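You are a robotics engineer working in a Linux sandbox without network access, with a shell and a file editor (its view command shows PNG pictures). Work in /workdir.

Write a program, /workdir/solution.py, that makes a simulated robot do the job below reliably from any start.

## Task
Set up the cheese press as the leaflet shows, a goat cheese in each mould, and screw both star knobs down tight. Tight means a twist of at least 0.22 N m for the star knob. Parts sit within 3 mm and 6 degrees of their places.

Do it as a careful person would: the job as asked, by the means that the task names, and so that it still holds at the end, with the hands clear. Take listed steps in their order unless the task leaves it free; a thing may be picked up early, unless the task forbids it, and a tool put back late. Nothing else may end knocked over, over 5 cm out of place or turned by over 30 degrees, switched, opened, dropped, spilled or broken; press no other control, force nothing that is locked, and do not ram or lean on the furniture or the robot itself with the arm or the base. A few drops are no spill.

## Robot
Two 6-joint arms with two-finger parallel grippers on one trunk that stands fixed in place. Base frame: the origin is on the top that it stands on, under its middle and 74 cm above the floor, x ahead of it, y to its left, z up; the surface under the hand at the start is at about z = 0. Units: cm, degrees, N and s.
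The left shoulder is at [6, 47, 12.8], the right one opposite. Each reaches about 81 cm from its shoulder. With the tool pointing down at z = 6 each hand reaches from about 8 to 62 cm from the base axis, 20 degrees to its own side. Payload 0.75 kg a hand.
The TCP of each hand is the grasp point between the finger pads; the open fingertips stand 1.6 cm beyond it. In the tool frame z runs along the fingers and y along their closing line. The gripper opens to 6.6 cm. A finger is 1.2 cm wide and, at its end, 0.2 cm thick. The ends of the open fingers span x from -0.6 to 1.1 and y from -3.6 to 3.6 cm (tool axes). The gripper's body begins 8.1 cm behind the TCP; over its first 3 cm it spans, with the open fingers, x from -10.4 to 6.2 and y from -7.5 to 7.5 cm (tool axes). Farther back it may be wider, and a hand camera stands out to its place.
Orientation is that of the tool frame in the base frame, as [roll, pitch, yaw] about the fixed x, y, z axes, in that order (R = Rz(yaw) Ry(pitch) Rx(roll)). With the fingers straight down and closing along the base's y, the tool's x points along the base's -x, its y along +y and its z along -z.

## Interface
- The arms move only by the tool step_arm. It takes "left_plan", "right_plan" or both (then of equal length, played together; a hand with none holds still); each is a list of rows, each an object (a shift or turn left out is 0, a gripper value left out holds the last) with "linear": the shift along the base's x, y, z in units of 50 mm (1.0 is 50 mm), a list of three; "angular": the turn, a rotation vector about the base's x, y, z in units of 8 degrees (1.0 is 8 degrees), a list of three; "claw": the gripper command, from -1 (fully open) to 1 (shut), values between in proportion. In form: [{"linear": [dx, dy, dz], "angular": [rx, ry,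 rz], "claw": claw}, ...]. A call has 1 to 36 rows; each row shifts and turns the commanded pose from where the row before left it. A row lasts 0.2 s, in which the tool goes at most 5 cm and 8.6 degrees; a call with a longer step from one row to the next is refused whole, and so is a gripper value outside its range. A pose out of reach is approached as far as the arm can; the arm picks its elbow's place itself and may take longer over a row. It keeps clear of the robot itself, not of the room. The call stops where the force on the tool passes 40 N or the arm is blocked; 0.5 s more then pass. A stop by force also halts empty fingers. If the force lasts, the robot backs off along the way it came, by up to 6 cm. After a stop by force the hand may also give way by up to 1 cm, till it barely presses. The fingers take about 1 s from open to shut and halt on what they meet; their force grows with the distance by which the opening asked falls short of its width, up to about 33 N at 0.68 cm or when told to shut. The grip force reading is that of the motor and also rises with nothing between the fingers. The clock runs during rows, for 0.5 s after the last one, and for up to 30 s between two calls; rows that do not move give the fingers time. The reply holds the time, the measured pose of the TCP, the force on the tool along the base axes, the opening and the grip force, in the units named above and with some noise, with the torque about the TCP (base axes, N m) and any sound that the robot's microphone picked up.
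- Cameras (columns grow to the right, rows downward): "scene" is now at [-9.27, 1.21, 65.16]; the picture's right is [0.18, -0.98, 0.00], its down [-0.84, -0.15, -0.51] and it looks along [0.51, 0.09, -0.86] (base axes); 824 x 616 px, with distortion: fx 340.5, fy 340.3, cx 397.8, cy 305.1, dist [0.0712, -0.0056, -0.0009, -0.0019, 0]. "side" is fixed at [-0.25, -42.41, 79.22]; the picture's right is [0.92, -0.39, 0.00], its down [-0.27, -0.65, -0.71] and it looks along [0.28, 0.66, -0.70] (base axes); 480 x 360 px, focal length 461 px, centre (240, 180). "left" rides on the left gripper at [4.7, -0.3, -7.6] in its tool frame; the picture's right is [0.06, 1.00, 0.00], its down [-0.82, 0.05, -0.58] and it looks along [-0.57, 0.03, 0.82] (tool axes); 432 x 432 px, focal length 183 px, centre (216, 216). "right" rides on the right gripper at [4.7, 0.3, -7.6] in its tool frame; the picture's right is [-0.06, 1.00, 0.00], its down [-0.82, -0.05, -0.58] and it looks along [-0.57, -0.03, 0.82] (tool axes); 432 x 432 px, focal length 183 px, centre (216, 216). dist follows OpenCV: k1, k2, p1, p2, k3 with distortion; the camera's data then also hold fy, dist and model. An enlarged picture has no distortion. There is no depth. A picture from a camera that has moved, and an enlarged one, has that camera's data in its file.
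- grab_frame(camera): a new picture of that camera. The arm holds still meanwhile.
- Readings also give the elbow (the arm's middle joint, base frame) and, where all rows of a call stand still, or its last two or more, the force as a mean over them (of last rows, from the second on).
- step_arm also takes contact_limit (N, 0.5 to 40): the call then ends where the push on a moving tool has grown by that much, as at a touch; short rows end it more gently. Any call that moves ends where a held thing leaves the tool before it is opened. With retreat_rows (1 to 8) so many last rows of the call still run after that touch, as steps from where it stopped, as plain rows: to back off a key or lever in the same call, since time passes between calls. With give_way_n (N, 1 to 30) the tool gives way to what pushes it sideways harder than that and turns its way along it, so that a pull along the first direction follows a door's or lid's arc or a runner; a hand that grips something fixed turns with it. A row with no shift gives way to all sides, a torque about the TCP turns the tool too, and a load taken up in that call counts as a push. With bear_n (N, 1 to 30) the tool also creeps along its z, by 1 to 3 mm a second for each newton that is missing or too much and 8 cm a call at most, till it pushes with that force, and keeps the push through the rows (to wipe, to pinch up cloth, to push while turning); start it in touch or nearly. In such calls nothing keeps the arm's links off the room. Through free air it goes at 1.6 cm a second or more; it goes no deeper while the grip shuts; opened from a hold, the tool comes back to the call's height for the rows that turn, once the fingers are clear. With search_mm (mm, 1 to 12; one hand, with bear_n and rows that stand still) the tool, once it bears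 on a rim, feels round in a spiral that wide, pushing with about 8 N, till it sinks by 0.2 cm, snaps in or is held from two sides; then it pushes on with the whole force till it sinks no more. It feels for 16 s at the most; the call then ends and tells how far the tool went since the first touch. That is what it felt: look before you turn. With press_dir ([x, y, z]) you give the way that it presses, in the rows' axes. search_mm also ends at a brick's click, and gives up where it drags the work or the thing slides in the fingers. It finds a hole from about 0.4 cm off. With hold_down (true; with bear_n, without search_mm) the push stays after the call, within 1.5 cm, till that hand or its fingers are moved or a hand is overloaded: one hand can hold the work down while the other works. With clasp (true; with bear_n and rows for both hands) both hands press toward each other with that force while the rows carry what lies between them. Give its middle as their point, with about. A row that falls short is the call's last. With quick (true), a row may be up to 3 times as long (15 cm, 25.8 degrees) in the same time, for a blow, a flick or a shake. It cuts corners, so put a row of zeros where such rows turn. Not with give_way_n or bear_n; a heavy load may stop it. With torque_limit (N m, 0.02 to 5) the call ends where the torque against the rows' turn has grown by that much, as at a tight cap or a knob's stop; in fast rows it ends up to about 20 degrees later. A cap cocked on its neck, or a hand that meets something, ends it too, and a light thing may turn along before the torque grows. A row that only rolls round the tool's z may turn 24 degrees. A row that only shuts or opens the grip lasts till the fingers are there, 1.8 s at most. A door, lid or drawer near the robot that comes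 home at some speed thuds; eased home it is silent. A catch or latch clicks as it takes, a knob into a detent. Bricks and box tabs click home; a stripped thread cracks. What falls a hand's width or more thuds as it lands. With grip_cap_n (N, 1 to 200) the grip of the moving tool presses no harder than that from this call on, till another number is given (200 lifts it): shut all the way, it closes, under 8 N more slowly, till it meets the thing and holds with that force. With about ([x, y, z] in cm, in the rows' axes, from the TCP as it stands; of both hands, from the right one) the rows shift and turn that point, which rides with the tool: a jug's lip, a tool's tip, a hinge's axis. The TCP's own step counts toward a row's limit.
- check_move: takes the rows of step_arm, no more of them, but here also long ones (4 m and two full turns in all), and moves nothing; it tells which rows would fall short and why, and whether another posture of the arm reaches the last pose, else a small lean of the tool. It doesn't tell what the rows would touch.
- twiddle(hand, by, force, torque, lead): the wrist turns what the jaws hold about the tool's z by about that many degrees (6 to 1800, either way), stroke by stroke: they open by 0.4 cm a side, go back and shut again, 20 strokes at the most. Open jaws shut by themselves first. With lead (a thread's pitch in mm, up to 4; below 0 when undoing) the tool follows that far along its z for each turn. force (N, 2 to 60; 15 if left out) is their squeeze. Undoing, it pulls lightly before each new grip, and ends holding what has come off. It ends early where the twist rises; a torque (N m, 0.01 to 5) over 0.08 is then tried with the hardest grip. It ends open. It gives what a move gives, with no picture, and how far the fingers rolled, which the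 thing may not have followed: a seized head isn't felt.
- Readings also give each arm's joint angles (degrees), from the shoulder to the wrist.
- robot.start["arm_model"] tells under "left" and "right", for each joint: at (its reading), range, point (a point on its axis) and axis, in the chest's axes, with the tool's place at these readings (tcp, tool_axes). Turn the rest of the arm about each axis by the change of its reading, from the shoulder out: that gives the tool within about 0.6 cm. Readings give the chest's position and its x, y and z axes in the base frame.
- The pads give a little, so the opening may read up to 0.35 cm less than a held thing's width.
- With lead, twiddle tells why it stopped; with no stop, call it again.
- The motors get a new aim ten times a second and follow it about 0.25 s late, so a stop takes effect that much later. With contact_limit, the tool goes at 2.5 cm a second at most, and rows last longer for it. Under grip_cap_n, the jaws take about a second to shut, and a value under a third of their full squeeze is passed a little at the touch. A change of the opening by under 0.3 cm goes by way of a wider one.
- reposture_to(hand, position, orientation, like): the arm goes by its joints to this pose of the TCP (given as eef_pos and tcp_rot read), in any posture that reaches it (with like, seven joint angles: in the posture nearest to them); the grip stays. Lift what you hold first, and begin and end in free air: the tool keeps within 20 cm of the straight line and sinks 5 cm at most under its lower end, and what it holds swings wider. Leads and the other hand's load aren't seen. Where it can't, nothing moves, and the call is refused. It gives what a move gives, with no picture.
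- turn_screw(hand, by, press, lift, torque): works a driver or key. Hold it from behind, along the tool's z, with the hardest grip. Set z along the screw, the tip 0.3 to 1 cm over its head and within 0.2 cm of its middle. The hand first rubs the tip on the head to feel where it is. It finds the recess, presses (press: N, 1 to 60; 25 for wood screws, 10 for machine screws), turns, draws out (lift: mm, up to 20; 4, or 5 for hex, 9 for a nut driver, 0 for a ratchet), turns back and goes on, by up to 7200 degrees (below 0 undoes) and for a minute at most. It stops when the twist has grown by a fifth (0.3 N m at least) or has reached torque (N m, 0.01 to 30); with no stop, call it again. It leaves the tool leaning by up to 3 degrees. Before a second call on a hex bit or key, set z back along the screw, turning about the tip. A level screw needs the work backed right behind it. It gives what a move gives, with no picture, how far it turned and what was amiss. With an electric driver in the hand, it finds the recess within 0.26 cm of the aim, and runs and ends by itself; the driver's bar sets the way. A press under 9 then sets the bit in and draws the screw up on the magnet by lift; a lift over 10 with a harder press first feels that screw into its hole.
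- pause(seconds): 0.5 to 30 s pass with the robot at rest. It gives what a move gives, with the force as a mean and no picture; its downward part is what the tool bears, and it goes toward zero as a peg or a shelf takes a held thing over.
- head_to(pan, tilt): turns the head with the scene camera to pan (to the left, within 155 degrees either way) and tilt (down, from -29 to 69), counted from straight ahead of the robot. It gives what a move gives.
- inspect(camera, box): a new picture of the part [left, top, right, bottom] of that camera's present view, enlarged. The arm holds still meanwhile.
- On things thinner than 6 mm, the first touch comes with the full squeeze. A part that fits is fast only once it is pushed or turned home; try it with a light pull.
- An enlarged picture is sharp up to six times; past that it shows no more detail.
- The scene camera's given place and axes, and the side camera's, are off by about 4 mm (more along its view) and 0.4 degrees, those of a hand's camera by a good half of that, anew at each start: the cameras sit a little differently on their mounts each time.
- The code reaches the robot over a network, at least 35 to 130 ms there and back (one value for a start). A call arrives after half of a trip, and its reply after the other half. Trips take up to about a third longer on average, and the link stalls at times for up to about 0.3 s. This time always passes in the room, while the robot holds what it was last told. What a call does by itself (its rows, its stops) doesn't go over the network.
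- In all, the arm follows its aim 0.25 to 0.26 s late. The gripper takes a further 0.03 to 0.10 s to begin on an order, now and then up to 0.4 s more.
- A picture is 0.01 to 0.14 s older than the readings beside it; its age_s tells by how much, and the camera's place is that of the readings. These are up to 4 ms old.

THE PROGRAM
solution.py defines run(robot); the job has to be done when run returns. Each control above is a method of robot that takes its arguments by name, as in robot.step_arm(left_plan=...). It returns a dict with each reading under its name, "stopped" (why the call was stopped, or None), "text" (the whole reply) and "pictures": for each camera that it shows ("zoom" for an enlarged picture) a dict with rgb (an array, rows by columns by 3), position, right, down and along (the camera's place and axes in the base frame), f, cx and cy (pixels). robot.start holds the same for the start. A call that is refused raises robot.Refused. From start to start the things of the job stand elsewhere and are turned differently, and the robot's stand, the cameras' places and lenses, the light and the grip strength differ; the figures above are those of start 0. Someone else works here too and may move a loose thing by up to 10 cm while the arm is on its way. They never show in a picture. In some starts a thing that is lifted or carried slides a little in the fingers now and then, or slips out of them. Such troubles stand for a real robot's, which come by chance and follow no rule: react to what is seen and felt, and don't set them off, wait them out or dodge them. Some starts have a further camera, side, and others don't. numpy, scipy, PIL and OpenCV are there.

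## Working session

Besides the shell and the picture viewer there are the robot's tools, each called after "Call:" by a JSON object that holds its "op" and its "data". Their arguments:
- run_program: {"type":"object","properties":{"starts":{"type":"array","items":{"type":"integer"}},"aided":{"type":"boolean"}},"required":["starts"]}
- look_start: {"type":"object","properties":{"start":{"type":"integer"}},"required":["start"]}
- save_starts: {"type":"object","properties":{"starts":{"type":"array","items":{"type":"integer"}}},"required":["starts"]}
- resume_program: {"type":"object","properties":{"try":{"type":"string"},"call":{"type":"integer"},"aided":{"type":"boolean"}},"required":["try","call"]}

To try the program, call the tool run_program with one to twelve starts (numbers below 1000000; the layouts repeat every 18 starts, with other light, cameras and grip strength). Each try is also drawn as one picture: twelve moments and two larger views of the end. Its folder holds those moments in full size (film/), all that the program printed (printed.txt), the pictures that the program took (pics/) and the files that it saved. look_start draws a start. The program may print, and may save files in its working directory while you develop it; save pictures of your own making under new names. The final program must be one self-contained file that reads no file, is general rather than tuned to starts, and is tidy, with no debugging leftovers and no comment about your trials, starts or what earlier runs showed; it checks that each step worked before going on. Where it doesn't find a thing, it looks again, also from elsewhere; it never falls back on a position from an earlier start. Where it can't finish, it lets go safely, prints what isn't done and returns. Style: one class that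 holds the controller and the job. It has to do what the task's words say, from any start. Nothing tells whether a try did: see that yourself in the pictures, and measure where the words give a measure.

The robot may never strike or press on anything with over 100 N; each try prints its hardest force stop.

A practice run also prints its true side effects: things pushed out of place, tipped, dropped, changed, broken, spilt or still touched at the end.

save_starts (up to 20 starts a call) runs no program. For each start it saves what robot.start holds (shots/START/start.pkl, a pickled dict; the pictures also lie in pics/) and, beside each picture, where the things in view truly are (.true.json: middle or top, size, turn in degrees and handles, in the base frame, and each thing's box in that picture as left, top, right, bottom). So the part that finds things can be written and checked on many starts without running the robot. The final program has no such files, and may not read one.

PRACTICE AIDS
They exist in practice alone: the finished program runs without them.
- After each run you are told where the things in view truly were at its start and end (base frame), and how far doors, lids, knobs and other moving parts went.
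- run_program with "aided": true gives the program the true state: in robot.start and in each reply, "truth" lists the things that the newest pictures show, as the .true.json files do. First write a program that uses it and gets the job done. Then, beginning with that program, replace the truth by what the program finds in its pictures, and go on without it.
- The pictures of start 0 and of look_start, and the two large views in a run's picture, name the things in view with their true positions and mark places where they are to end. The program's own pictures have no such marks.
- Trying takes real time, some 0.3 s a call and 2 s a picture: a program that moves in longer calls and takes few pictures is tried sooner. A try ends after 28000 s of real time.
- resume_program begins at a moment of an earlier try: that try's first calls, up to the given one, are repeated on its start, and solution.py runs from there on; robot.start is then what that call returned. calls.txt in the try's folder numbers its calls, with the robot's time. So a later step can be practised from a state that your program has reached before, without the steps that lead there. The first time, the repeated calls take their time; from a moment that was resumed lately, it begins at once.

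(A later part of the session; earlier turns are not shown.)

View /workdir/pics/b.png

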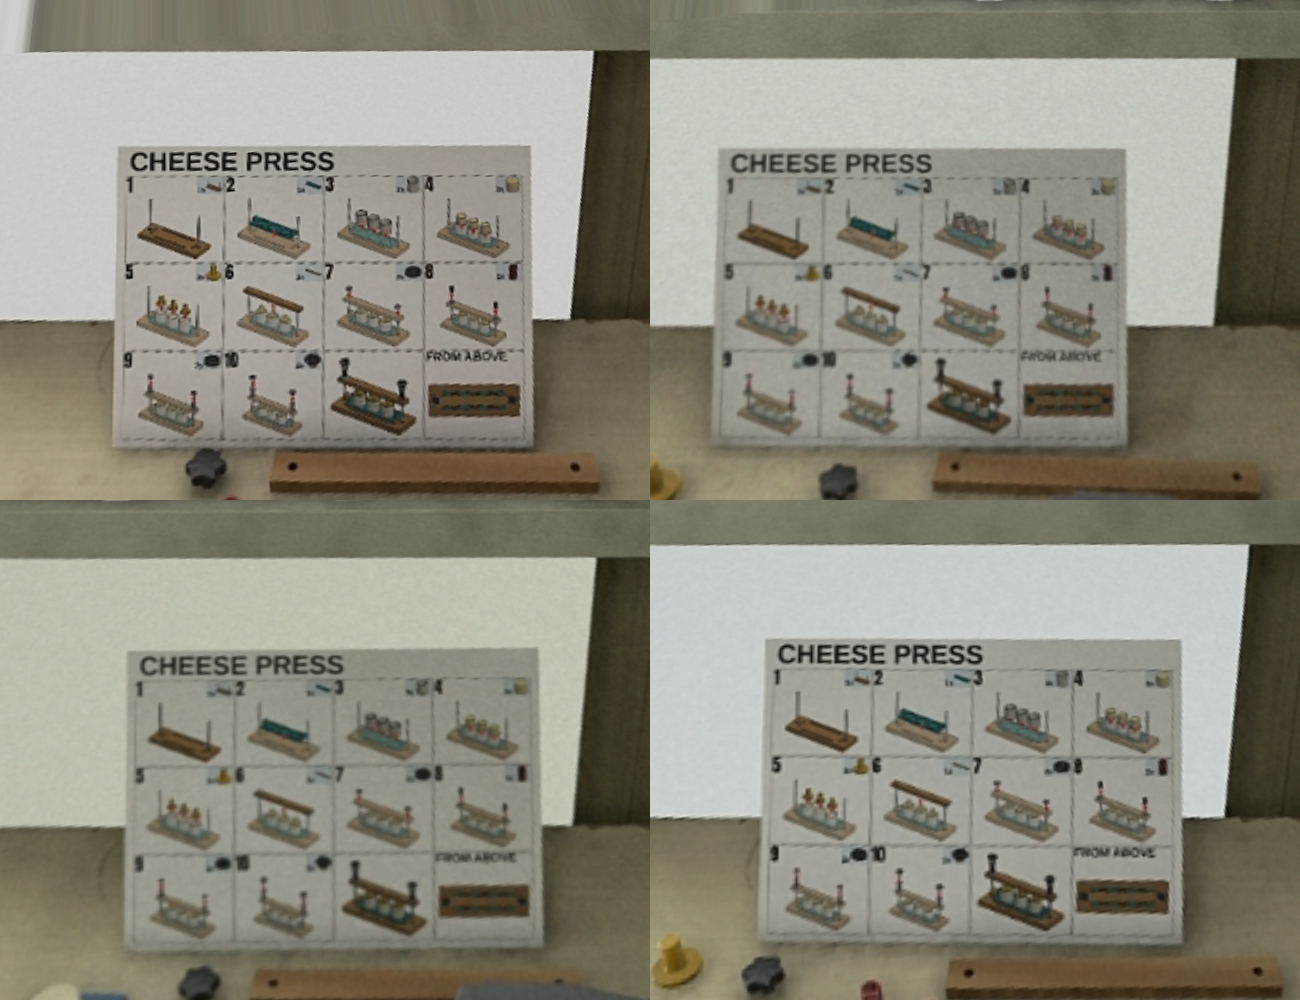

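```bash
cd /workdir && wc -l src/*.py && cat src/a_vision.py
```

```text
  109 src/a2_find.py
  390 src/a_vision.py
  214 src/b_arm.py
  615 src/c_job.py
  102 src/z_dev.py
 1430 total
"""Sets up the cheese press: plate, moulds, cheeses, followers, bar, collars, springs, collars and knobs.

The parts are found by fitting their outlines to the pictures. The same fits tell where each hand truly is
and how a part lies in the fingers. Lengths are in cm, angles in degrees; a pose is a 4 x 4 matrix.
"""
import itertools
from types import SimpleNamespace as Record

import cv2
import numpy as np
from scipy.spatial.transform import Rotation

# ---------------------------------------------------------------- poses


def pose(place=(0, 0, 0), turn=(0, 0, 0)):
    """The pose with this origin and rotation vector."""
    T = np.eye(4)
    T[:3, :3] = cv2.Rodrigues(np.radians(np.array(turn, float)))[0]
    T[:3, 3] = place
    return T


def inv(T):
    return np.linalg.inv(T)


def put(T, points):
    return np.asarray(points, float) @ T[:3, :3].T + T[:3, 3]


def shifted(T, step):
    return pose(step) @ T


def moved(T, step, about=None):
    """T after a shift step[:3] and a turn step[3:] about its own origin or a given point."""
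    about = T[:3, 3] if about is None else about
    return pose(about + step[:3], step[3:]) @ pose(-about) @ T


def gap(A, B):
    """The shift and turn that take A to B."""
    return np.r_[B[:3, 3] - A[:3, 3], Rotation.from_matrix(B[:3, :3] @ A[:3, :3].T).as_rotvec(degrees=True)]


def norm(v):
    return float(np.linalg.norm(v))


def yaw_of(T):
    return float(np.degrees(np.arctan2(T[1, 0], T[0, 0])))


def tilt_of(T):
    return float(np.degrees(np.arccos(np.clip(T[2, 2], -1, 1))))


def wrap(angle, period=360):
    return (angle + period / 2) % period - period / 2


# ---------------------------------------------------------------- the shapes of the parts


def prism(rim, z0, z1, bevel, **more):
    """An upright solid with this outline. Its edges are drawn a little inside where they are rounded."""
    along = np.roll(rim, -1, 0) - np.roll(rim, 1, 0)
    along /= np.linalg.norm(along, axis=1, keepdims=True)
    fields = dict(bore=0, sign=1, lines=True, feet=True, creases=True, solid=True, weight=1.0)
    return Record(rim=rim, out=along[:, ::-1] * [1, -1], z0=z0, z1=z1, inset=0.29 * bevel, **{**fields, **more})


def disc(r, z0, z1, x=0.0, bevel=0.0, lobe=0.0, **more):
    a = np.linspace(0, 2 * np.pi, 72 if lobe else int(np.clip(24 * r, 24, 56)), endpoint=False)
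    radius = r + lobe * np.cos(6 * a)
    rim = np.c_[x + radius * np.cos(a), radius * np.sin(a)]
    return prism(rim, z0, z1, bevel, **{'x': x, 'r': r, 'half': None, 'lines': not lobe, **more})


def block(hx, hy, z0, z1, x=0.0, bevel=0.0, **more):
    u = np.linspace(-1, 1, max(5, int(2.2 * hx)) + 2)[1:-1] * hx
    v = np.linspace(-1, 1, max(5, int(3.0 * hy)) + 2)[1:-1] * hy
    sides = [np.c_[u, 0 * u - hy], np.c_[0 * v + hx, v], np.c_[-u, 0 * u + hy], np.c_[0 * v - hx, -v]]
    solid = prism(np.vstack(sides) + [x, 0], z0, z1, bevel, x=x, r=None, half=(hx, hy), lines=False, **more)
    solid.out = np.vstack([np.tile(n, (len(s), 1)) for s, n in zip(sides, [(0, -1), (1, 0), (0, 1), (-1, 0)])])
    return solid


def ring(r, z, x=0.0, **more):
    """The rim of a hole or a face: an edge without a solid."""
    return disc(r, z, z, x, solid=False, lines=False, feet=False, **{'sign': 0, **more})


def flat(corners, z):
    """A chain of edges at the height z, drawn with its solid on the left."""
    sides = [np.linspace(a, b, int(3 * norm(np.subtract(b, a))) + 9)[1:-1] for a, b in zip(corners, corners[1:])]
    chain = prism(np.vstack(sides), z, z, 0, x=0, r=None, solid=False, lines=False, feet=False)
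    chain.out = np.vstack([np.tile((s[1] - s[0])[::-1] * [1, -1] / norm(s[1] - s[0]), (len(s), 1)) for s in sides])
    return chain


BASE_TOP, ROD_X, ROD_TOP, POCKET_X, OPEN = 2.35, 13.5, 18.6, 6.6, 6.6
STAIRS = [*range(13), 14, 16, 19, 23, 28, 35]
SHAPES = {
    'base': [block(16, 5.5, 0, BASE_TOP, bevel=0.28, creases=False)]
    + [disc(0.385, 3.0, 16.2, s * ROD_X, sign=0, feet=False, creases=False, weight=0.3) for s in (-1, 1)]
    + [disc(0.385, 16.2, ROD_TOP - 0.1, s * ROD_X, sign=0, feet=False, creases=False) for s in (-1, 1)],
    'plate': [block(11, 3.1, 0, 1.08)] + [ring(2.66, 1.08, k * POCKET_X) for k in (-1, 0, 1)]
    + [block(0.25, 1.4, 1.0, 3.0, s * 10.75, bevel=0.1, feet=False, weight=0.0) for s in (-1, 1)],
    'mould': [disc(2.6, 0, 5.6, bore=2.4, sign=0, bevel=0.05, creases=False), ring(2.37, 5.6, sign=1)],
    'cheese': [disc(2.15, 0, 3.8, bevel=0.2, sign=0)],
    'follower': [disc(2.25, 0, 0.75, bevel=0.15, creases=False), disc(0.85, 0.75, 4, bevel=0.1, feet=False, sign=0, weight=0.4)],
    'bar': [block(15.5, 1.7, 0, 1.56)] + [ring(0.46, 1.56, s * ROD_X, weight=1.6) for s in (-1, 1)],
    'collar': [disc(1.39, 0, 0.75, bevel=0.05, creases=False), ring(0.45, 0.75)],
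    'spring': [disc(0.88, 0, 3.5, bevel=0.15, creases=False), ring(0.58, 3.4)],
    'knob': [disc(1.75, 1.35, 2.22, lobe=0.19, bevel=0.1, creases=False), disc(0.8, 0, 1.3, weight=0.0)],
    'board': [block(12.5, 4.28, 0, 1.12, bevel=0.3, creases=False)],
    'turret': [disc(11, 0, 2.5, weight=0.0), disc(6.5, 2.5, 16, weight=0.0)],
    'trunk': [disc(5, 0, 4, weight=0.0), disc(2.5, 4, 60, weight=0.0)],
    'leaflet': [block(10, 60, 0, z1, 10 + 0.5 * z0, weight=0.0) for z0, z1 in zip(STAIRS, STAIRS[1:])],
    'fingers': [flat([(1.25, 0.35), (0.85, 1.55), (-0.2, 1.55), (-0.9, -3.1)], s * OPEN / 2) for s in (-1, 1)],
}
# The mix of log red, green and blue in which a part stands out, and the contrast that makes a clear edge.
TINTS = {
    'base': ((1, -0.6, -0.4), 0.10), 'bar': ((1, -0.6, -0.4), 0.10), 'plate': ((-1, 0.8, 0.2), 0.25),
    'mould': ((-0.3, -0.4, -0.3), 0.12), 'cheese': ((1, 0.3, -1), 0.2), 'follower': ((0.4, 0.6, -1), 0.3),
    'collar': ((-0.4, -0.4, -0.2), 0.2), 'knob': ((-0.4, -0.4, -0.2), 0.2), 'spring': ((1, -1, 0), 0.3),
    'board': ((-1, 0, 1), 0.3), 'fingers': ((-0.4, -0.4, -0.2), 0.3),
}
SYMMETRY = {'base': 180, 'plate': 180, 'bar': 180, 'board': 180, 'knob': 60}


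def new_part(kind, T):
    return Record(kind=kind, T=T, state='loose', score=0.0)


def height(kind):
    return max(s.z1 for s in SHAPES[kind])


def edges_of(part, eye):
    """Points on the edges that face the eye: place, tangent, outward direction, sign and weight of each."""
    eye = put(inv(part.T), eye)
    rows = []

    def add(points, tangent, out, sign, weight, keep):
        n = len(points)
        rows.append(np.c_[points, np.broadcast_to(tangent, (n, 3)), np.broadcast_to(out, (n, 3)),
                          np.broadcast_to(sign, n), np.broadcast_to(weight, n)][keep])

    for s in SHAPES[part.kind]:
        if not s.weight:
            continue
        n = len(s.rim)
        facing = ((eye[:2] - s.rim) * s.out).sum(1) > 0
        tangent = np.c_[-s.out[:, 1], s.out[:, 0], np.zeros(n)]
        for z, up in ((s.z1, 1), (s.z0, -1))[:1 + s.feet]:
            face = (eye[2] - z) * up > 0
            points = np.c_[s.rim - s.inset * s.out, np.full(n, z - up * s.inset)]
            if not s.solid:
                add(points, tangent, np.c_[s.out, np.zeros(n)], s.sign, s.weight, np.full(n, face or not s.r))
                continue
            out = np.c_[s.out, np.full(n, up)]
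            add(points, tangent, out, s.sign, s.weight, facing != face)
            add(points, tangent, out, 0, 0.4 * s.weight, facing & face & s.creases)
        way = eye[:2] - (s.x, 0)
        if s.lines and norm(way) > 1.05 * s.r:
            z = np.linspace(s.z0, s.z1, int(np.clip(5 * (s.z1 - s.z0), 3, 14)) + 2)[1:-1]
            for side in (-1, 1):
                a = np.arctan2(way[1], way[0]) + side * np.arccos(s.r / norm(way))
                out = np.array([np.cos(a), np.sin(a), 0])
                add(np.outer(z, (0, 0, 1)) + s.r * out + (s.x, 0, 0), (0, 0, 1), out, s.sign, s.weight, z == z)
    E = np.vstack(rows)
    R = part.T[:3, :3]
    return np.c_[put(part.T, E[:, :3]), E[:, 3:6] @ R.T, E[:, 6:9] @ R.T, E[:, 9:]]


def hides(part, points, eye, margin):
    """Which of the points the part, grown by the margin, hides from the eye."""
    back = inv(part.T)
    P = put(back, points)
    D = put(back, eye) - P
    D[np.abs(D) < 1e-6] = 1e-6
    hidden = np.zeros(len(P), bool)
    for s in SHAPES[part.kind]:
        if not s.solid:
            continue
        Q = P - (s.x, 0, 0)
        slack = margin - s.inset
        spans = [(2, s.z0 - min(slack, 0), s.z1 + min(slack, 0))]
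        if s.half:
            spans += [(k, -s.half[k] - slack, s.half[k] + slack) for k in (0, 1)]
        t0, t1 = np.zeros(len(P)), np.ones(len(P))
        for k, low, high in spans:
            a, b = (low - Q[:, k]) / D[:, k], (high - Q[:, k]) / D[:, k]
            t0, t1 = np.maximum(t0, np.minimum(a, b)), np.minimum(t1, np.maximum(a, b))
        hit = t0 < t1
        if s.r:
            def off(t):
                return np.hypot(Q[:, 0] + t * D[:, 0], Q[:, 1] + t * D[:, 1])
            nearest = -(Q[:, :2] * D[:, :2]).sum(1) / (D[:, :2] ** 2).sum(1)
            hit &= (off(np.clip(nearest, t0, t1)) < s.r + slack) & (np.maximum(off(t0), off(t1)) > s.bore - slack)
        hidden |= hit
    return hidden


# ---------------------------------------------------------------- pictures


def new_view(picture):
    """A picture with its camera; the pose's axes are the picture's right, its down and the line of sight."""
    u, _, vt = np.linalg.svd(np.array([picture['right'], picture['down'], picture['along']], float).T)
    T = pose(picture['position'])
    T[:3, :3] = u @ vt
    rgb = cv2.GaussianBlur(np.asarray(picture['rgb'], np.float32), (0, 0), 0.8)
    return Record(T=T, f=picture['f'], centre=np.array([picture['cx'], picture['cy']]) - 0.5, rgb=rgb,
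                  log=np.log(rgb + 12), free=np.ones(rgb.shape[:2], np.uint8))


def project(view, points):
    q = (np.asarray(points, float) - view.T[:3, 3]) @ view.T[:3, :3]
    return q[..., :2] / np.maximum(q[..., 2:], 0.1) * view.f + view.centre


def on_level(view, pixels, z):
    """Where the lines of sight of these pixels meet the height z."""
    pixels = np.asarray(pixels, float)
    rays = np.concatenate([(pixels - view.centre) / view.f, np.ones(pixels.shape[:-1] + (1,))], -1) @ view.T[:3, :3].T
    return view.T[:3, 3] + rays * ((z - view.T[2, 3]) / np.minimum(rays[..., 2:], -1e-3))


def sample(image, pixels):
    """The image's values at a two-dimensional array of places."""
    pixels = np.clip(pixels, -9, 9999).astype(np.float32)
    return cv2.remap(image, pixels[..., 0], pixels[..., 1], cv2.INTER_LINEAR, borderMode=cv2.BORDER_REPLICATE)


def in_view(view, pixels, border=3):
    h, w = view.free.shape
    u, v = np.rint(np.clip(pixels, -9, 9999)).astype(int).T
    inside = (u >= border) & (u < w - border) & (v >= border) & (v < h - border)
    return (inside & (view.free[np.clip(v, 0, h - 1), np.clip(u, 0, w - 1)] > 0)).T


def outline(view, part, others=()):
    """The edge points of a part that the view shows, with their pixels and outward normals in the picture."""
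    eye = view.T[:3, 3]
    E = edges_of(part, eye)
    E = E[in_view(view, project(view, E[:, :3])) & ((E[:, :3] - eye) @ view.T[:3, 2] > 1)]
    for other in others:
        if len(E):
            E = E[~hides(other, E[:, :3], eye, -0.04 if other is part else 0.12)]
    P = E[:, :3]
    uv = project(view, P)
    along = project(view, P + 0.01 * E[:, 3:6]) - uv
    n = along[:, ::-1] * [1, -1] / (np.linalg.norm(along, axis=1, keepdims=True) + 1e-9)
    n *= np.where(((project(view, P + 0.01 * E[:, 6:9]) - uv) * n).sum(1) < 0, -1, 1)[:, None]
    return Record(P=P, uv=uv, n=n, sign=E[:, 9], weight=E[:, 10])


def contrast(view, kind, line, at, width):
    """How clear an edge there is at each of the places tried for each point of the outline: up to 1."""
    mix, clear = TINTS[kind]
    step = sample(view.log, at - width * line.n[:, None]) - sample(view.log, at + width * line.n[:, None])
    signed = np.clip(step @ np.float32(mix) / clear, -0.5, 1)
    step = np.abs(step)
    any_way = np.minimum(np.maximum(np.maximum(step[..., 0], step[..., 1]), step[..., 2]) / 0.16, 1) * 1.3 - 0.3
    return np.where(line.sign[:, None] > 0, signed, any_way) * in_view(view, at, 0)


def search(view, parts, others, reach, about, budget=500, leads=1):
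    """The common motion of the parts, within reach in each of six ways, that lays them best on the view's edges.

    It goes from coarse to fine, follows so many leads, and gives the motion as a pose and the outlines' match there.
    """
    lines = [(p.kind, outline(view, p, others)) for p in parts]
    stride = 1 + sum(len(line.P) for _, line in lines) // 300
    lines = [(kind, Record(**{k: v[::stride] for k, v in vars(line).items()})) for kind, line in lines if len(line.P) > 3]
    ways = np.flatnonzero(reach)

    def refine(motion, reach, leads):
        flows = []
        for _, line in lines:
            line.uv = project(view, put(motion, line.P))
            flows.append(np.stack([project(view, put(moved(motion, 0.01 * np.eye(6)[k], about), line.P)) - line.uv
                                   for k in ways], 1) * 100)
        pace = np.sqrt(np.median((np.vstack(flows) ** 2).sum(2), 0)) + 1e-6
        width = 1.3
        while np.prod(2 * np.ceil(reach * pace / width) + 1) > budget:
            width *= 1.15
        axes = [np.linspace(-r, r, 2 * int(np.ceil(r * p / width)) + 1) for r, p in zip(reach, pace)]
        steps = np.stack(np.meshgrid(*axes), -1).reshape(-1, len(ways))
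        total = sum(line.weight @ contrast(view, kind, line, line.uv[:, None] + steps @ flow, max(1.5, 0.8 * width))
                    for (kind, line), flow in zip(lines, flows)) / max(sum(line.weight.sum() for _, line in lines), 12)
        doubts, results = 0.02 * ((steps / reach) ** 2).sum(1), []
        for _ in range(leads if width > 1.6 else 1):
            k = (total - doubts).argmax()
            result = moved(motion, steps[k] @ np.eye(6)[ways], about), float(total[k])
            if width > 1.6:
                result = refine(result[0], np.minimum(0.7 * reach, 1.4 * width / pace), 1)
            results.append((result[1] - doubts[k], result))
            doubts[(np.abs(steps - steps[k]) * pace < 1.6 * width).all(1)] = 9
        return max(results, key=lambda pair: pair[0])[1]
    return refine(np.eye(4), np.array(reach, float)[ways], leads) if lines else (np.eye(4), 0.0)


def nearest_edges(view, kind, line, reach):
    """For each point of the outline, how far along its normal the picture's edge lies, and how clear it is."""
    s = np.arange(-reach - 1.5, reach + 1.6, 0.5)
    at = line.uv[:, None] + s[:, None] * line.n[:, None]
    side = (line.n[:, ::-1] * [1, -1])[:, None]
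    profile = (sample(view.rgb, at - side) + sample(view.rgb, at) + sample(view.rgb, at + side)) / 3
    slope = np.linalg.norm(profile[:, 3:-1] - profile[:, 1:-3], axis=2)
    log = np.log(profile + 12)
    step = log[:, :-6] - log[:, 6:]
    mix, clear = TINTS[kind]
    clarity = np.where(line.sign[:, None] > 0, step @ np.float32(mix) / clear, np.abs(step).max(2) / 0.12)
    a, b, c = slope[:, :-2], slope[:, 1:-1], slope[:, 2:]
    merit = (b >= a) & (b >= c) & (clarity > 0.3)
    merit = merit * np.sqrt(b * np.clip(clarity, 0, 1.5)) * np.exp(-0.7 * (s[3:-3] / reach) ** 2)
    pick = np.arange(len(merit)), merit.argmax(1)
    a, b, c = a[pick], b[pick], c[pick]
    offset = s[3:-3][pick[1]] + np.clip(0.25 * (a - c) / np.minimum(a - 2 * b + c, -1e-3), -0.5, 0.5)
    return offset, np.clip(clarity[pick], 0, 1) * (merit[pick] > 0)


def fit(views, parts, others=(), camera=None, reaches=(4, 2.5, 2)):
    """Moves parts, and the views' common camera, till the outlines lie on the pictures' edges.

    parts holds (part, spread) pairs; a spread gives the six standard deviations of its pose, as camera does.
    Each part gets a score: the share of its outline that was found.
    """
    spreads = np.concatenate([np.zeros(6) if camera is None else camera] + [s for _, s in parts]).astype(float)
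    free = spreads > 0
    total = np.zeros(len(spreads))
    for reach in reaches:
        A, residuals, sigmas, weights, owners, shown = [], [], [], [], [], []
        for view in views:
            eye, R = view.T[:3, 3], view.T[:3, :3]
            for k, (part, _) in enumerate(parts):
                line = outline(view, part, others)
                if not len(line.P):
                    continue
                offset, clarity = nearest_edges(view, part.kind, line, reach)
                q = (line.P - eye) @ R
                scale = view.f / q[:, 2]
                g = np.c_[line.n, -(line.n * q[:, :2]).sum(1) / q[:, 2]] * scale[:, None] @ R.T
                rows = np.zeros((len(g), len(spreads)))
                rows[:, :6] = -np.c_[g, np.radians(np.cross(line.P - eye, g))]
                rows[:, 6 * k + 6:6 * k + 12] = np.c_[g, np.radians(np.cross(line.P - part.T[:3, 3], g))]
                A.append(rows[:, free])
                residuals.append(offset)
                sigmas.append(np.hypot(0.35, 0.012 * scale))
                weights.append(line.weight * clarity)
                shown.append(line.weight)
                owners.append(np.full(len(g), k))
        for part, _ in parts:
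            part.score = part.shown = 0.0
        if not A:
            return
        A, (r, sigma, weight, owner, shown) = np.vstack(A), map(np.concatenate, (residuals, sigmas, weights, owners, shown))
        x = np.zeros(free.sum())
        for softness in np.linspace(reach / 2, 0, 6) if free.any() else ():
            w = weight / (1 + ((r - A @ x) / (1.3 * sigma + softness)) ** 2) ** 2 / (2 * sigma) ** 2
            x = np.linalg.solve((A.T * w) @ A + np.diag(spreads[free] ** -2.0),
                                A.T @ (w * r) - total[free] / spreads[free] ** 2)
        step = np.zeros(len(spreads))
        step[free] = x
        total += step
        for view in views:
            view.T = moved(view.T, step[:6])
        found = np.minimum(2 * weight, shown) * (np.abs(r - A @ x) < 0.3 + 1.5 * sigma)
        for k, (part, _) in enumerate(parts):
            part.T = moved(part.T, step[6 * k + 6:6 * k + 12])
            part.shown = float(shown[owner == k].sum())
            part.score = float(found[owner == k].sum() / max(part.shown, 12))


def on_table(kind, spread):
    """The spread of a part that stands on a level surface."""
    return np.array([spread, spread, 0, 0, 0, (kind in SYMMETRY) * spread * (30 if kind == 'knob' else 5)])


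def settle_on(view, part, others, reach, turn=0.0):
    """Slides and turns a standing part to where the view shows it; gives the match of its outline."""
    turn = 30 if part.kind == 'knob' else turn * (part.kind in SYMMETRY)
    motion, match = search(view, [part], others, (reach, reach, 0, 0, 0, turn), part.T[:3, 3], 1500 if turn else 500)
    part.T = motion @ part.T
    return match
```

```bash
cd /workdir && cat src/a2_find.py src/b_arm.py
```

```text
# ---------------------------------------------------------------- finding parts anywhere on the table

CELL = 0.25
TABLE = np.stack(np.meshgrid(np.arange(0, 60, CELL), np.arange(-34, 60, CELL), indexing='ij'), -1)
# Colours against the table's, in log units: brightness, red over green, yellow over blue.
HUE_AXES = np.float32([(1 / 6, 1 / 6, 1 / 6), (1, -1, 0), (0.5, 0.5, -1)])
HUES = {'table': (0, 0, 0), 'wood': (-0.12, 0.16, 0.24), 'teal': (-0.15, -0.5, -0.43), 'grey': (-0.33, -0.07, -0.15),
        'cream': (0.2, -0.04, -0.02), 'yellow': (-0.1, 0.11, 0.55), 'red': (-0.33, 0.54, 0.16),
        'blue': (-0.18, -0.29, -0.49)}
# For each kind, in the order of search: its colour, and the height at which that fills its footprint.
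LOOKS = {'base': ('wood', BASE_TOP), 'plate': ('teal', 1), 'bar': ('wood', 1.2), 'board': ('blue', 1), 'mould': ('grey', 5.6),
         'cheese': ('cream', 3.8), 'follower': ('yellow', 0.75), 'spring': ('red', 1.8), 'knob': ('grey', 1.9),
         'collar': ('grey', 0.5)}


def likeness(views, kind, foot):
    """A map of the table that tells where the views show the kind's colour at the kind's height."""
    colour, z = LOOKS[kind]
    share, count = np.zeros((2,) + TABLE.shape[:2], np.float32)
    for view in views:
        pixels = project(view, np.dstack([TABLE, np.full(share.shape, foot + z)]))
        shown = in_view(view, pixels, 0)
        if shown.sum() > 100:
            hues = sample(view.log, pixels)[shown] @ HUE_AXES.T
            hues -= np.median(hues[::7], 0)
            bare = (np.abs(hues) < (0.2, 0.05, 0.06)).all(1)
            plane = np.c_[TABLE[shown], np.ones(len(hues))]
            hues[:, 0] -= plane @ np.linalg.lstsq(plane[bare][::7], hues[bare][::7, 0], rcond=None)[0]
            votes = {name: 1 / (((hues - np.float32(hue)) ** 2).sum(1) + 0.002) ** 2 for name, hue in HUES.items()}
            share[shown] += votes[colour] / sum(votes.values())
            count += shown
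    return share / np.maximum(count, 1)


def stencil(kind, yaw):
    """Weights that sum a map over the kind's footprint, less a band around it."""
    solid = SHAPES[kind][0]
    n = int(np.abs(solid.rim).max() * 1.1 / CELL) + 6
    grid = np.stack(np.meshgrid(*[np.arange(-n, n + 1) * CELL] * 2, indexing='ij'), -1) @ pose(turn=(0, 0, yaw))[:2, :2]
    outside = (np.abs(grid) - solid.half).max(2) if solid.half else np.linalg.norm(grid, axis=2) - solid.r
    inner, band = outside < -0.1, (outside > 0.3) & (outside < 1.1)
    return np.float32(inner / inner.sum() - 0.7 * band / band.sum())


def candidates(views, kind, foot):
    """The likeliest places for parts of this kind, with how well the colours fit there."""
    share = likeness(views, kind, foot)
    yaws = np.arange(0, 180, 4) if SHAPES[kind][0].half else [0]
    maps = np.stack([cv2.filter2D(share, -1, stencil(kind, yaw), borderType=cv2.BORDER_CONSTANT) for yaw in yaws])
    best = maps.max(0)
    for _ in range(3 if len(yaws) > 1 else 14):
        cell = np.unravel_index(best.argmax(), best.shape)
        if best[cell] < 0.12:
            return
        yield new_part(kind, pose((*TABLE[cell], foot), (0, 0, yaws[maps[:, cell[0], cell[1]].argmax()]))), best[cell]
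        best[np.linalg.norm(TABLE - TABLE[cell], axis=2) < 2.5] = 0


def beside(part, points):
    """For each solid of a standing part and each point, the level distance between them, and the solids' tops."""
    P = put(inv(part.T), points)
    gaps, tops = [], []
    for s in SHAPES[part.kind]:
        if s.solid:
            Q = np.abs(P[..., :2] - (s.x, 0))
            gaps.append(np.linalg.norm(np.maximum(Q - s.half, 0), axis=-1) if s.half else np.linalg.norm(Q, axis=-1) - s.r)
            tops.append(part.T[2, 3] + s.z1)
    return np.array(gaps), np.array(tops)


def overlaps(a, b):
    """Whether two parts would fill the same space."""
    return any(((gaps < 0.01) & (tops > p.T[2, 3] + 0.3)[:, None]).any() and q.T[2, 3] < p.T[2, 3] + height(p.kind) - 0.3
               for p, q in ((a, b), (b, a))
               for gaps, tops in [beside(q, put(p.T, np.c_[0.8 * SHAPES[p.kind][0].rim, np.zeros(len(SHAPES[p.kind][0].rim))]))])


def stand(part, others):
    """Sets a part on the board where it is over it, else on the table."""
    raised = any(o.kind == 'board' and beside(o, part.T[:3, 3])[0][0] < 0.01 for o in others)
    part.T[2, 3] = raised * height('board')


def find_parts(views, wanted, known, least=0.55):
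    """Up to the wanted number of each kind, apart from the parts that are known already."""
    found = []
    for kind in filter(wanted.get, LOOKS):
        around, tried = known + found, []
        feet = (height('board'), 0) if kind == 'cheese' else (0,)
        for part, colour in (pair for foot in feet for pair in candidates(views, kind, foot)):
            sure = [p for merit, p in tried if merit > 0.78]
            if len(sure) >= wanted[kind]:
                break
            if any(overlaps(part, other) for other in around + sure):
                continue
            clearest = max(views, key=lambda view: len(outline(view, part).P))
            for _ in feet:
                stand(part, around)
                match = settle_on(clearest, part, around + [part], 0.9, 4)
            if match > 0.4 and not any(overlaps(part, other) for other in around + sure):
                fit(views, [(part, on_table(kind, 0.3))], around + [part], reaches=(4, 2.5))
                tried.append((0.6 * part.score + 0.25 * match + 0.15 * colour, part))
        for merit, part in sorted(tried, key=lambda pair: -pair[0]):
            room = sum(p.kind == kind for p in found) < wanted[kind] and not any(overlaps(part, p) for p in found)
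            if room and merit > least - 0.15 * (kind == 'board'):
                found.append(part)
    return found


# ---------------------------------------------------------------- the arms

JOINTS = [0, 1, 3, 4, 5, 6]
# How far an arm may differ from its readings: the joints' zeros, the sag of three joints, the arm's place and lean.
ARM_SPREAD = np.r_[[2.0, 2.0, 2.5, 3.5, 3.5, 3.5], [0.7, 1.5, 0.7], [0.5, 0.5, 0.4, 0.3, 0.3]]


def new_arm(name, model, chest):
    axes = np.array(model['axis'], float)[JOINTS]
    tool = pose(model['tcp'])
    tool[:3, :3] = Rotation.from_matrix(np.array(model['tool_axes']).T).as_matrix()
    points = np.array(model['point'], float)[JOINTS]
    return Record(name=name, axes=axes / np.linalg.norm(axes, axis=1, keepdims=True), points=points, chest=pose(chest),
                  tool=tool, at=np.array(model['at'], float)[JOINTS], limits=np.array(model['range'], float)[JOINTS],
                  shoulder=points[1] + chest, wrist=put(inv(tool), points[4]), errors=np.zeros(len(ARM_SPREAD)),
                  doubt=np.diag(ARM_SPREAD ** 2), local=np.zeros(6), lead=np.zeros(6), mount=None, calibrated=False,
                  held=None, grip=None)


def chain(arm, q):
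    """The tool's pose as it is read at these joint angles, and each joint's axis and place."""
    T, axes, points = arm.chest, [], []
    for axis, point, angle in zip(arm.axes, arm.points, q - arm.at):
        axes.append(T[:3, :3] @ axis)
        points.append(T[:3, :3] @ point + T[:3, 3])
        step = pose(turn=axis * angle)
        step[:3, 3] = point - step[:3, :3] @ point
        T = T @ step
    return T @ arm.tool, np.array(axes), np.array(points)


def model_pose(arm, q, e):
    """Where the tool is when the joints read q, if the arm's errors are e."""
    T, axes, points = chain(arm, q)

    def load(joint, place):
        lever = (place - points[joint]) / 30
        return lever[0] * axes[joint, 1] - lever[1] * axes[joint, 0]
    sag = [0, e[6] * (load(1, points[2]) + load(1, points[4])), e[7] * load(2, points[4]), 0, e[8] * load(4, T[:3, 3]), 0]
    return moved(chain(arm, q + e[:6] + sag)[0], np.r_[e[9:], 0], points[0])


def true_pose(arm, q=None):
    """Where the tool truly is, now or at these joint readings."""
    return moved(model_pose(arm, arm.q if q is None else q, arm.errors), arm.local)


def learn(arm, q, seen):
    """Updates the arm's errors from the pose in which its tool was seen to be at these joint readings."""
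    prior, doubt = arm.errors, arm.doubt + np.diag((0.01 * ARM_SPREAD) ** 2)
    for _ in range(2):
        expected = model_pose(arm, q, arm.errors)
        H = np.stack([gap(expected, model_pose(arm, q, arm.errors + 0.01 * e)) * 100 for e in np.eye(len(prior))], 1)
        gain = doubt @ H.T @ np.linalg.inv(H @ doubt @ H.T + np.diag(np.square([0.15] * 3 + [0.3] * 3)))
        arm.errors = prior + gain @ (gap(expected, seen) + H @ (arm.errors - prior))
    arm.doubt = doubt - gain @ H @ doubt
    arm.local = gap(model_pose(arm, q, arm.errors), seen)


def joints_for(arm, goal, q, as_read=False):
    """The joint readings, near q, that bring the tool to the goal; None where it is out of reach."""
    q = np.array(q, float)
    for _ in range(14):
        T, axes, points = chain(arm, q)
        miss = gap(T if as_read else true_pose(arm, q), goal)
        if norm(miss[:3]) < 0.003 and norm(miss[3:]) < 0.015:
            return q
        J = np.c_[np.radians(np.cross(axes, T[:3, 3] - points)), axes].T
        step = np.linalg.solve(J.T @ J + 1e-5 * np.eye(6), J.T @ miss)
        q = q + step * min(1, 30 / np.abs(step).max())
        if not as_read:
            q = np.clip(q, arm.limits[:, 0] + (3, 3, 24, 3, 3, 3), arm.limits[:, 1] - 3)
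    return None


def facing_down(place, yaw):
    return pose(place, (0, 0, yaw)) @ pose(turn=(0, 180, 0))


def posture_for(arm, goal):
    """A first guess at the joint angles for a pose with the fingers pointing down."""
    way = put(goal, arm.wrist) - arm.shoulder
    heading = np.degrees(np.arctan2(way[1], way[0]))
    q = np.array([heading * arm.axes[0, 2], 10, 80, 0, 90, wrap(yaw_of(goal) - heading - 180) * -arm.axes[0, 2]])
    return q


def straight_yaw(arm, place):
    """The yaw of a part at this place that the hand faces with its wrist not rolled."""
    way = place - arm.shoulder
    yaw = np.degrees(np.arctan2(way[1], way[0]))
    goal = facing_down(place + (0, 0, 4), yaw)
    q = joints_for(arm, goal, posture_for(arm, goal))
    return yaw if q is None else yaw + q[5] * arm.axes[0, 2]


def strain(arm, tool, rise):
    """How awkward a pose is: for the stretch that it takes above it, the wrist's roll and the arm's own turret."""
    wrist = put(tool, arm.wrist) - arm.shoulder
    stretch, roll = norm(wrist + (0, 0, rise)), abs(posture_for(arm, tool)[5])
    tip = norm((tool[:3, 3] - arm.shoulder)[:2])
    room = min(tip - 12.4, 0.63 * tip + 0.37 * norm(wrist[:2]) - 13.7) - 0.07 * min(roll, 60)
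    return (max(stretch - 52, 0) / 4) ** 2 + 99 * (stretch > 60) + (roll / 110) ** 4 + 3 * max(1.5 - room, 0) ** 2


def play_of(arm, q):
    """By how much each joint trails its command through friction, and by how much through the arm's weight."""
    lever = norm((chain(arm, q)[0][:3, 3] - arm.shoulder)[:2])
    return np.array([0.09, 0.016 * lever, 0.3, 0.08, 0.12, 0.05]), np.array([0, 0.022 * lever, 0, 0, 0, 0])


# ---------------------------------------------------------------- the hand and the room that it needs

TIP, PAD_X = 1.55, 0.3
# Cross-sections of a finger in the tool frame: z, least and greatest x, thickness.
FINGER = np.array([(-7.4, -2.3, 2.9, 2.6), (-5.5, -2.3, 2.9, 2.6), (-3.4, -1.2, 2.7, 1.9), (-1.0, -0.7, 1.7, 1.1),
                   (TIP, -0.25, 0.9, 0.22)])


def slab(x0, x1, y, front, back):
    """Points on the front and back of a box in the tool frame."""
    return [(u, v, z) for z, pitch in ((front, 1), (back, 2.5)) for u in np.linspace(x0, x1, int((x1 - x0) / pitch) + 2)
            for v in np.linspace(-y, y, int(2 * y / pitch) + 2)]


BODY = np.array(slab(-3.3, 3.3, 3.9, -7.4, -11) + slab(-2.45, 2.45, 7.4, -7.4, -11) + slab(3.4, 6.3, 0.99, -6.6, -9)
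                + slab(-11.2, -3.3, 2.45, -9.3, -15) + slab(-2.9, 2.9, 2.9, -15, -20))


def finger_points(opening, side, z):
    x0, x1, thick = (np.interp(z, FINGER[:, 0], column) for column in FINGER[:, 1:].T)
    return np.vstack([np.c_[x, side * (opening / 2 + y), z] for x in (x0, (x0 + x1) / 2, x1) for y in (0 * thick, thick)])


def hand_points(opening):
    z = np.linspace(FINGER[0, 0], TIP, 12)
    return np.vstack([BODY, finger_points(opening, -1, z), finger_points(opening, 1, z)])


def part_points(kind):
    return np.vstack([np.c_[s.rim * k, np.full(len(s.rim), z)][::1 if s.half else 3]
                      for s in SHAPES[kind] if s.solid for z in (s.z0, s.z1) for k in (0.5, 1)])


def cover(view, points):
    """Marks what lies between these points as hidden."""
    hull = cv2.convexHull(np.clip(project(view, points), -9000, 9000).astype(np.int32))
    cv2.fillConvexPoly(view.free, hull, 0)
    cv2.polylines(view.free, [hull], True, 0, int(3 + view.f / 80))


def mask_hand(view, opening):
    """Marks what the fingers and their rail cover in a view whose world is the tool's frame."""
    for side in (-1, 1):
        cover(view, finger_points(opening, side, FINGER[1:, 0]))
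    cover(view, [(-6, y, z) for z in (-5.6, -7.3) for y in (-15, 15)])


def mask_part(view, part):
    for s in SHAPES[part.kind]:
        points = put(part.T, np.vstack([np.c_[s.rim, np.full(len(s.rim), z)] for z in (s.z0, s.z1)]))
        ahead = (points - view.T[:3, 3]) @ view.T[:3, 2] > 1
        if ahead.any():
            cover(view, points[ahead])


def clearances(points, parts):
    """For each solid of the parts and each set of points, how far they are apart. Height above counts threefold."""
    rows = []
    for part in parts:
        gaps, tops = beside(part, points)
        room = np.hypot(np.maximum(gaps, 0), 3 * np.maximum(points[..., 2] - tops[:, None, None], 0)).min(2)
        rows.append(room.min(0) if part.kind == 'leaflet' else room)
    return np.vstack(rows)


def lifts(points, parts, margin):
    """By how much each set of points has to rise to pass over the table and the parts."""
    need = 1.0 - points[..., 2]
    for part in parts:
        gaps, tops = beside(part, points)
        need = np.maximum(need, np.where(gaps < margin, tops[:, None, None] + 1.4 - points[..., 2], 0).max(0))
    return np.maximum(need.max(1), 0)


def arch(heights):
    """The lowest curve without dips that lies over these heights."""
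    n = len(heights)
    curve = np.array(heights, float)
    for i in range(n):
        for j in range(i + 2, n):
            curve[i:j + 1] = np.maximum(curve[i:j + 1], np.linspace(heights[i], heights[j], j - i + 1))
    return curve


# For each kind: its width between the pads, and the heights above its foot of the fingertips and of the pinch.
GRIPS = {'plate': (6.2, 0.5, 0.8), 'mould': (5.2, 3.9, 4.7), 'cheese': (4.3, 2.8, 3.3), 'follower': (1.7, 2.1, 2.9),
         'bar': (3.4, 0.3, 0.9), 'collar': (2.8, 0.12, 0.45), 'spring': (1.8, 1.6, 2.4), 'knob': (3.8, 1.0, 1.8)}


def grip_of(kind, lean, side=0):
    """The tool's pose in the frame of a part that it holds, leaning about the closing line and sideways."""
    _, tips, pinch = GRIPS[kind]
    pad = 0 if kind == 'knob' else PAD_X + 0.4 * (lean > 0)
    T = pose((0, 0, pinch), (side, 0, 0)) @ pose(turn=(0, 180 + lean, 0)) @ pose((-pad, 0, pinch - tips - TIP))
    ends = put(T, [(x, y * GRIPS[kind][0] / 2, TIP) for x in FINGER[-1, 1:3] for y in (-1, 1)])
    return shifted(T, (0, 0, tips - ends[:, 2].min()))


def upright(T, place):
    """The pose at this place that stands upright and faces the way that T does."""
    return pose(place, (0, 0, yaw_of(T)))
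```

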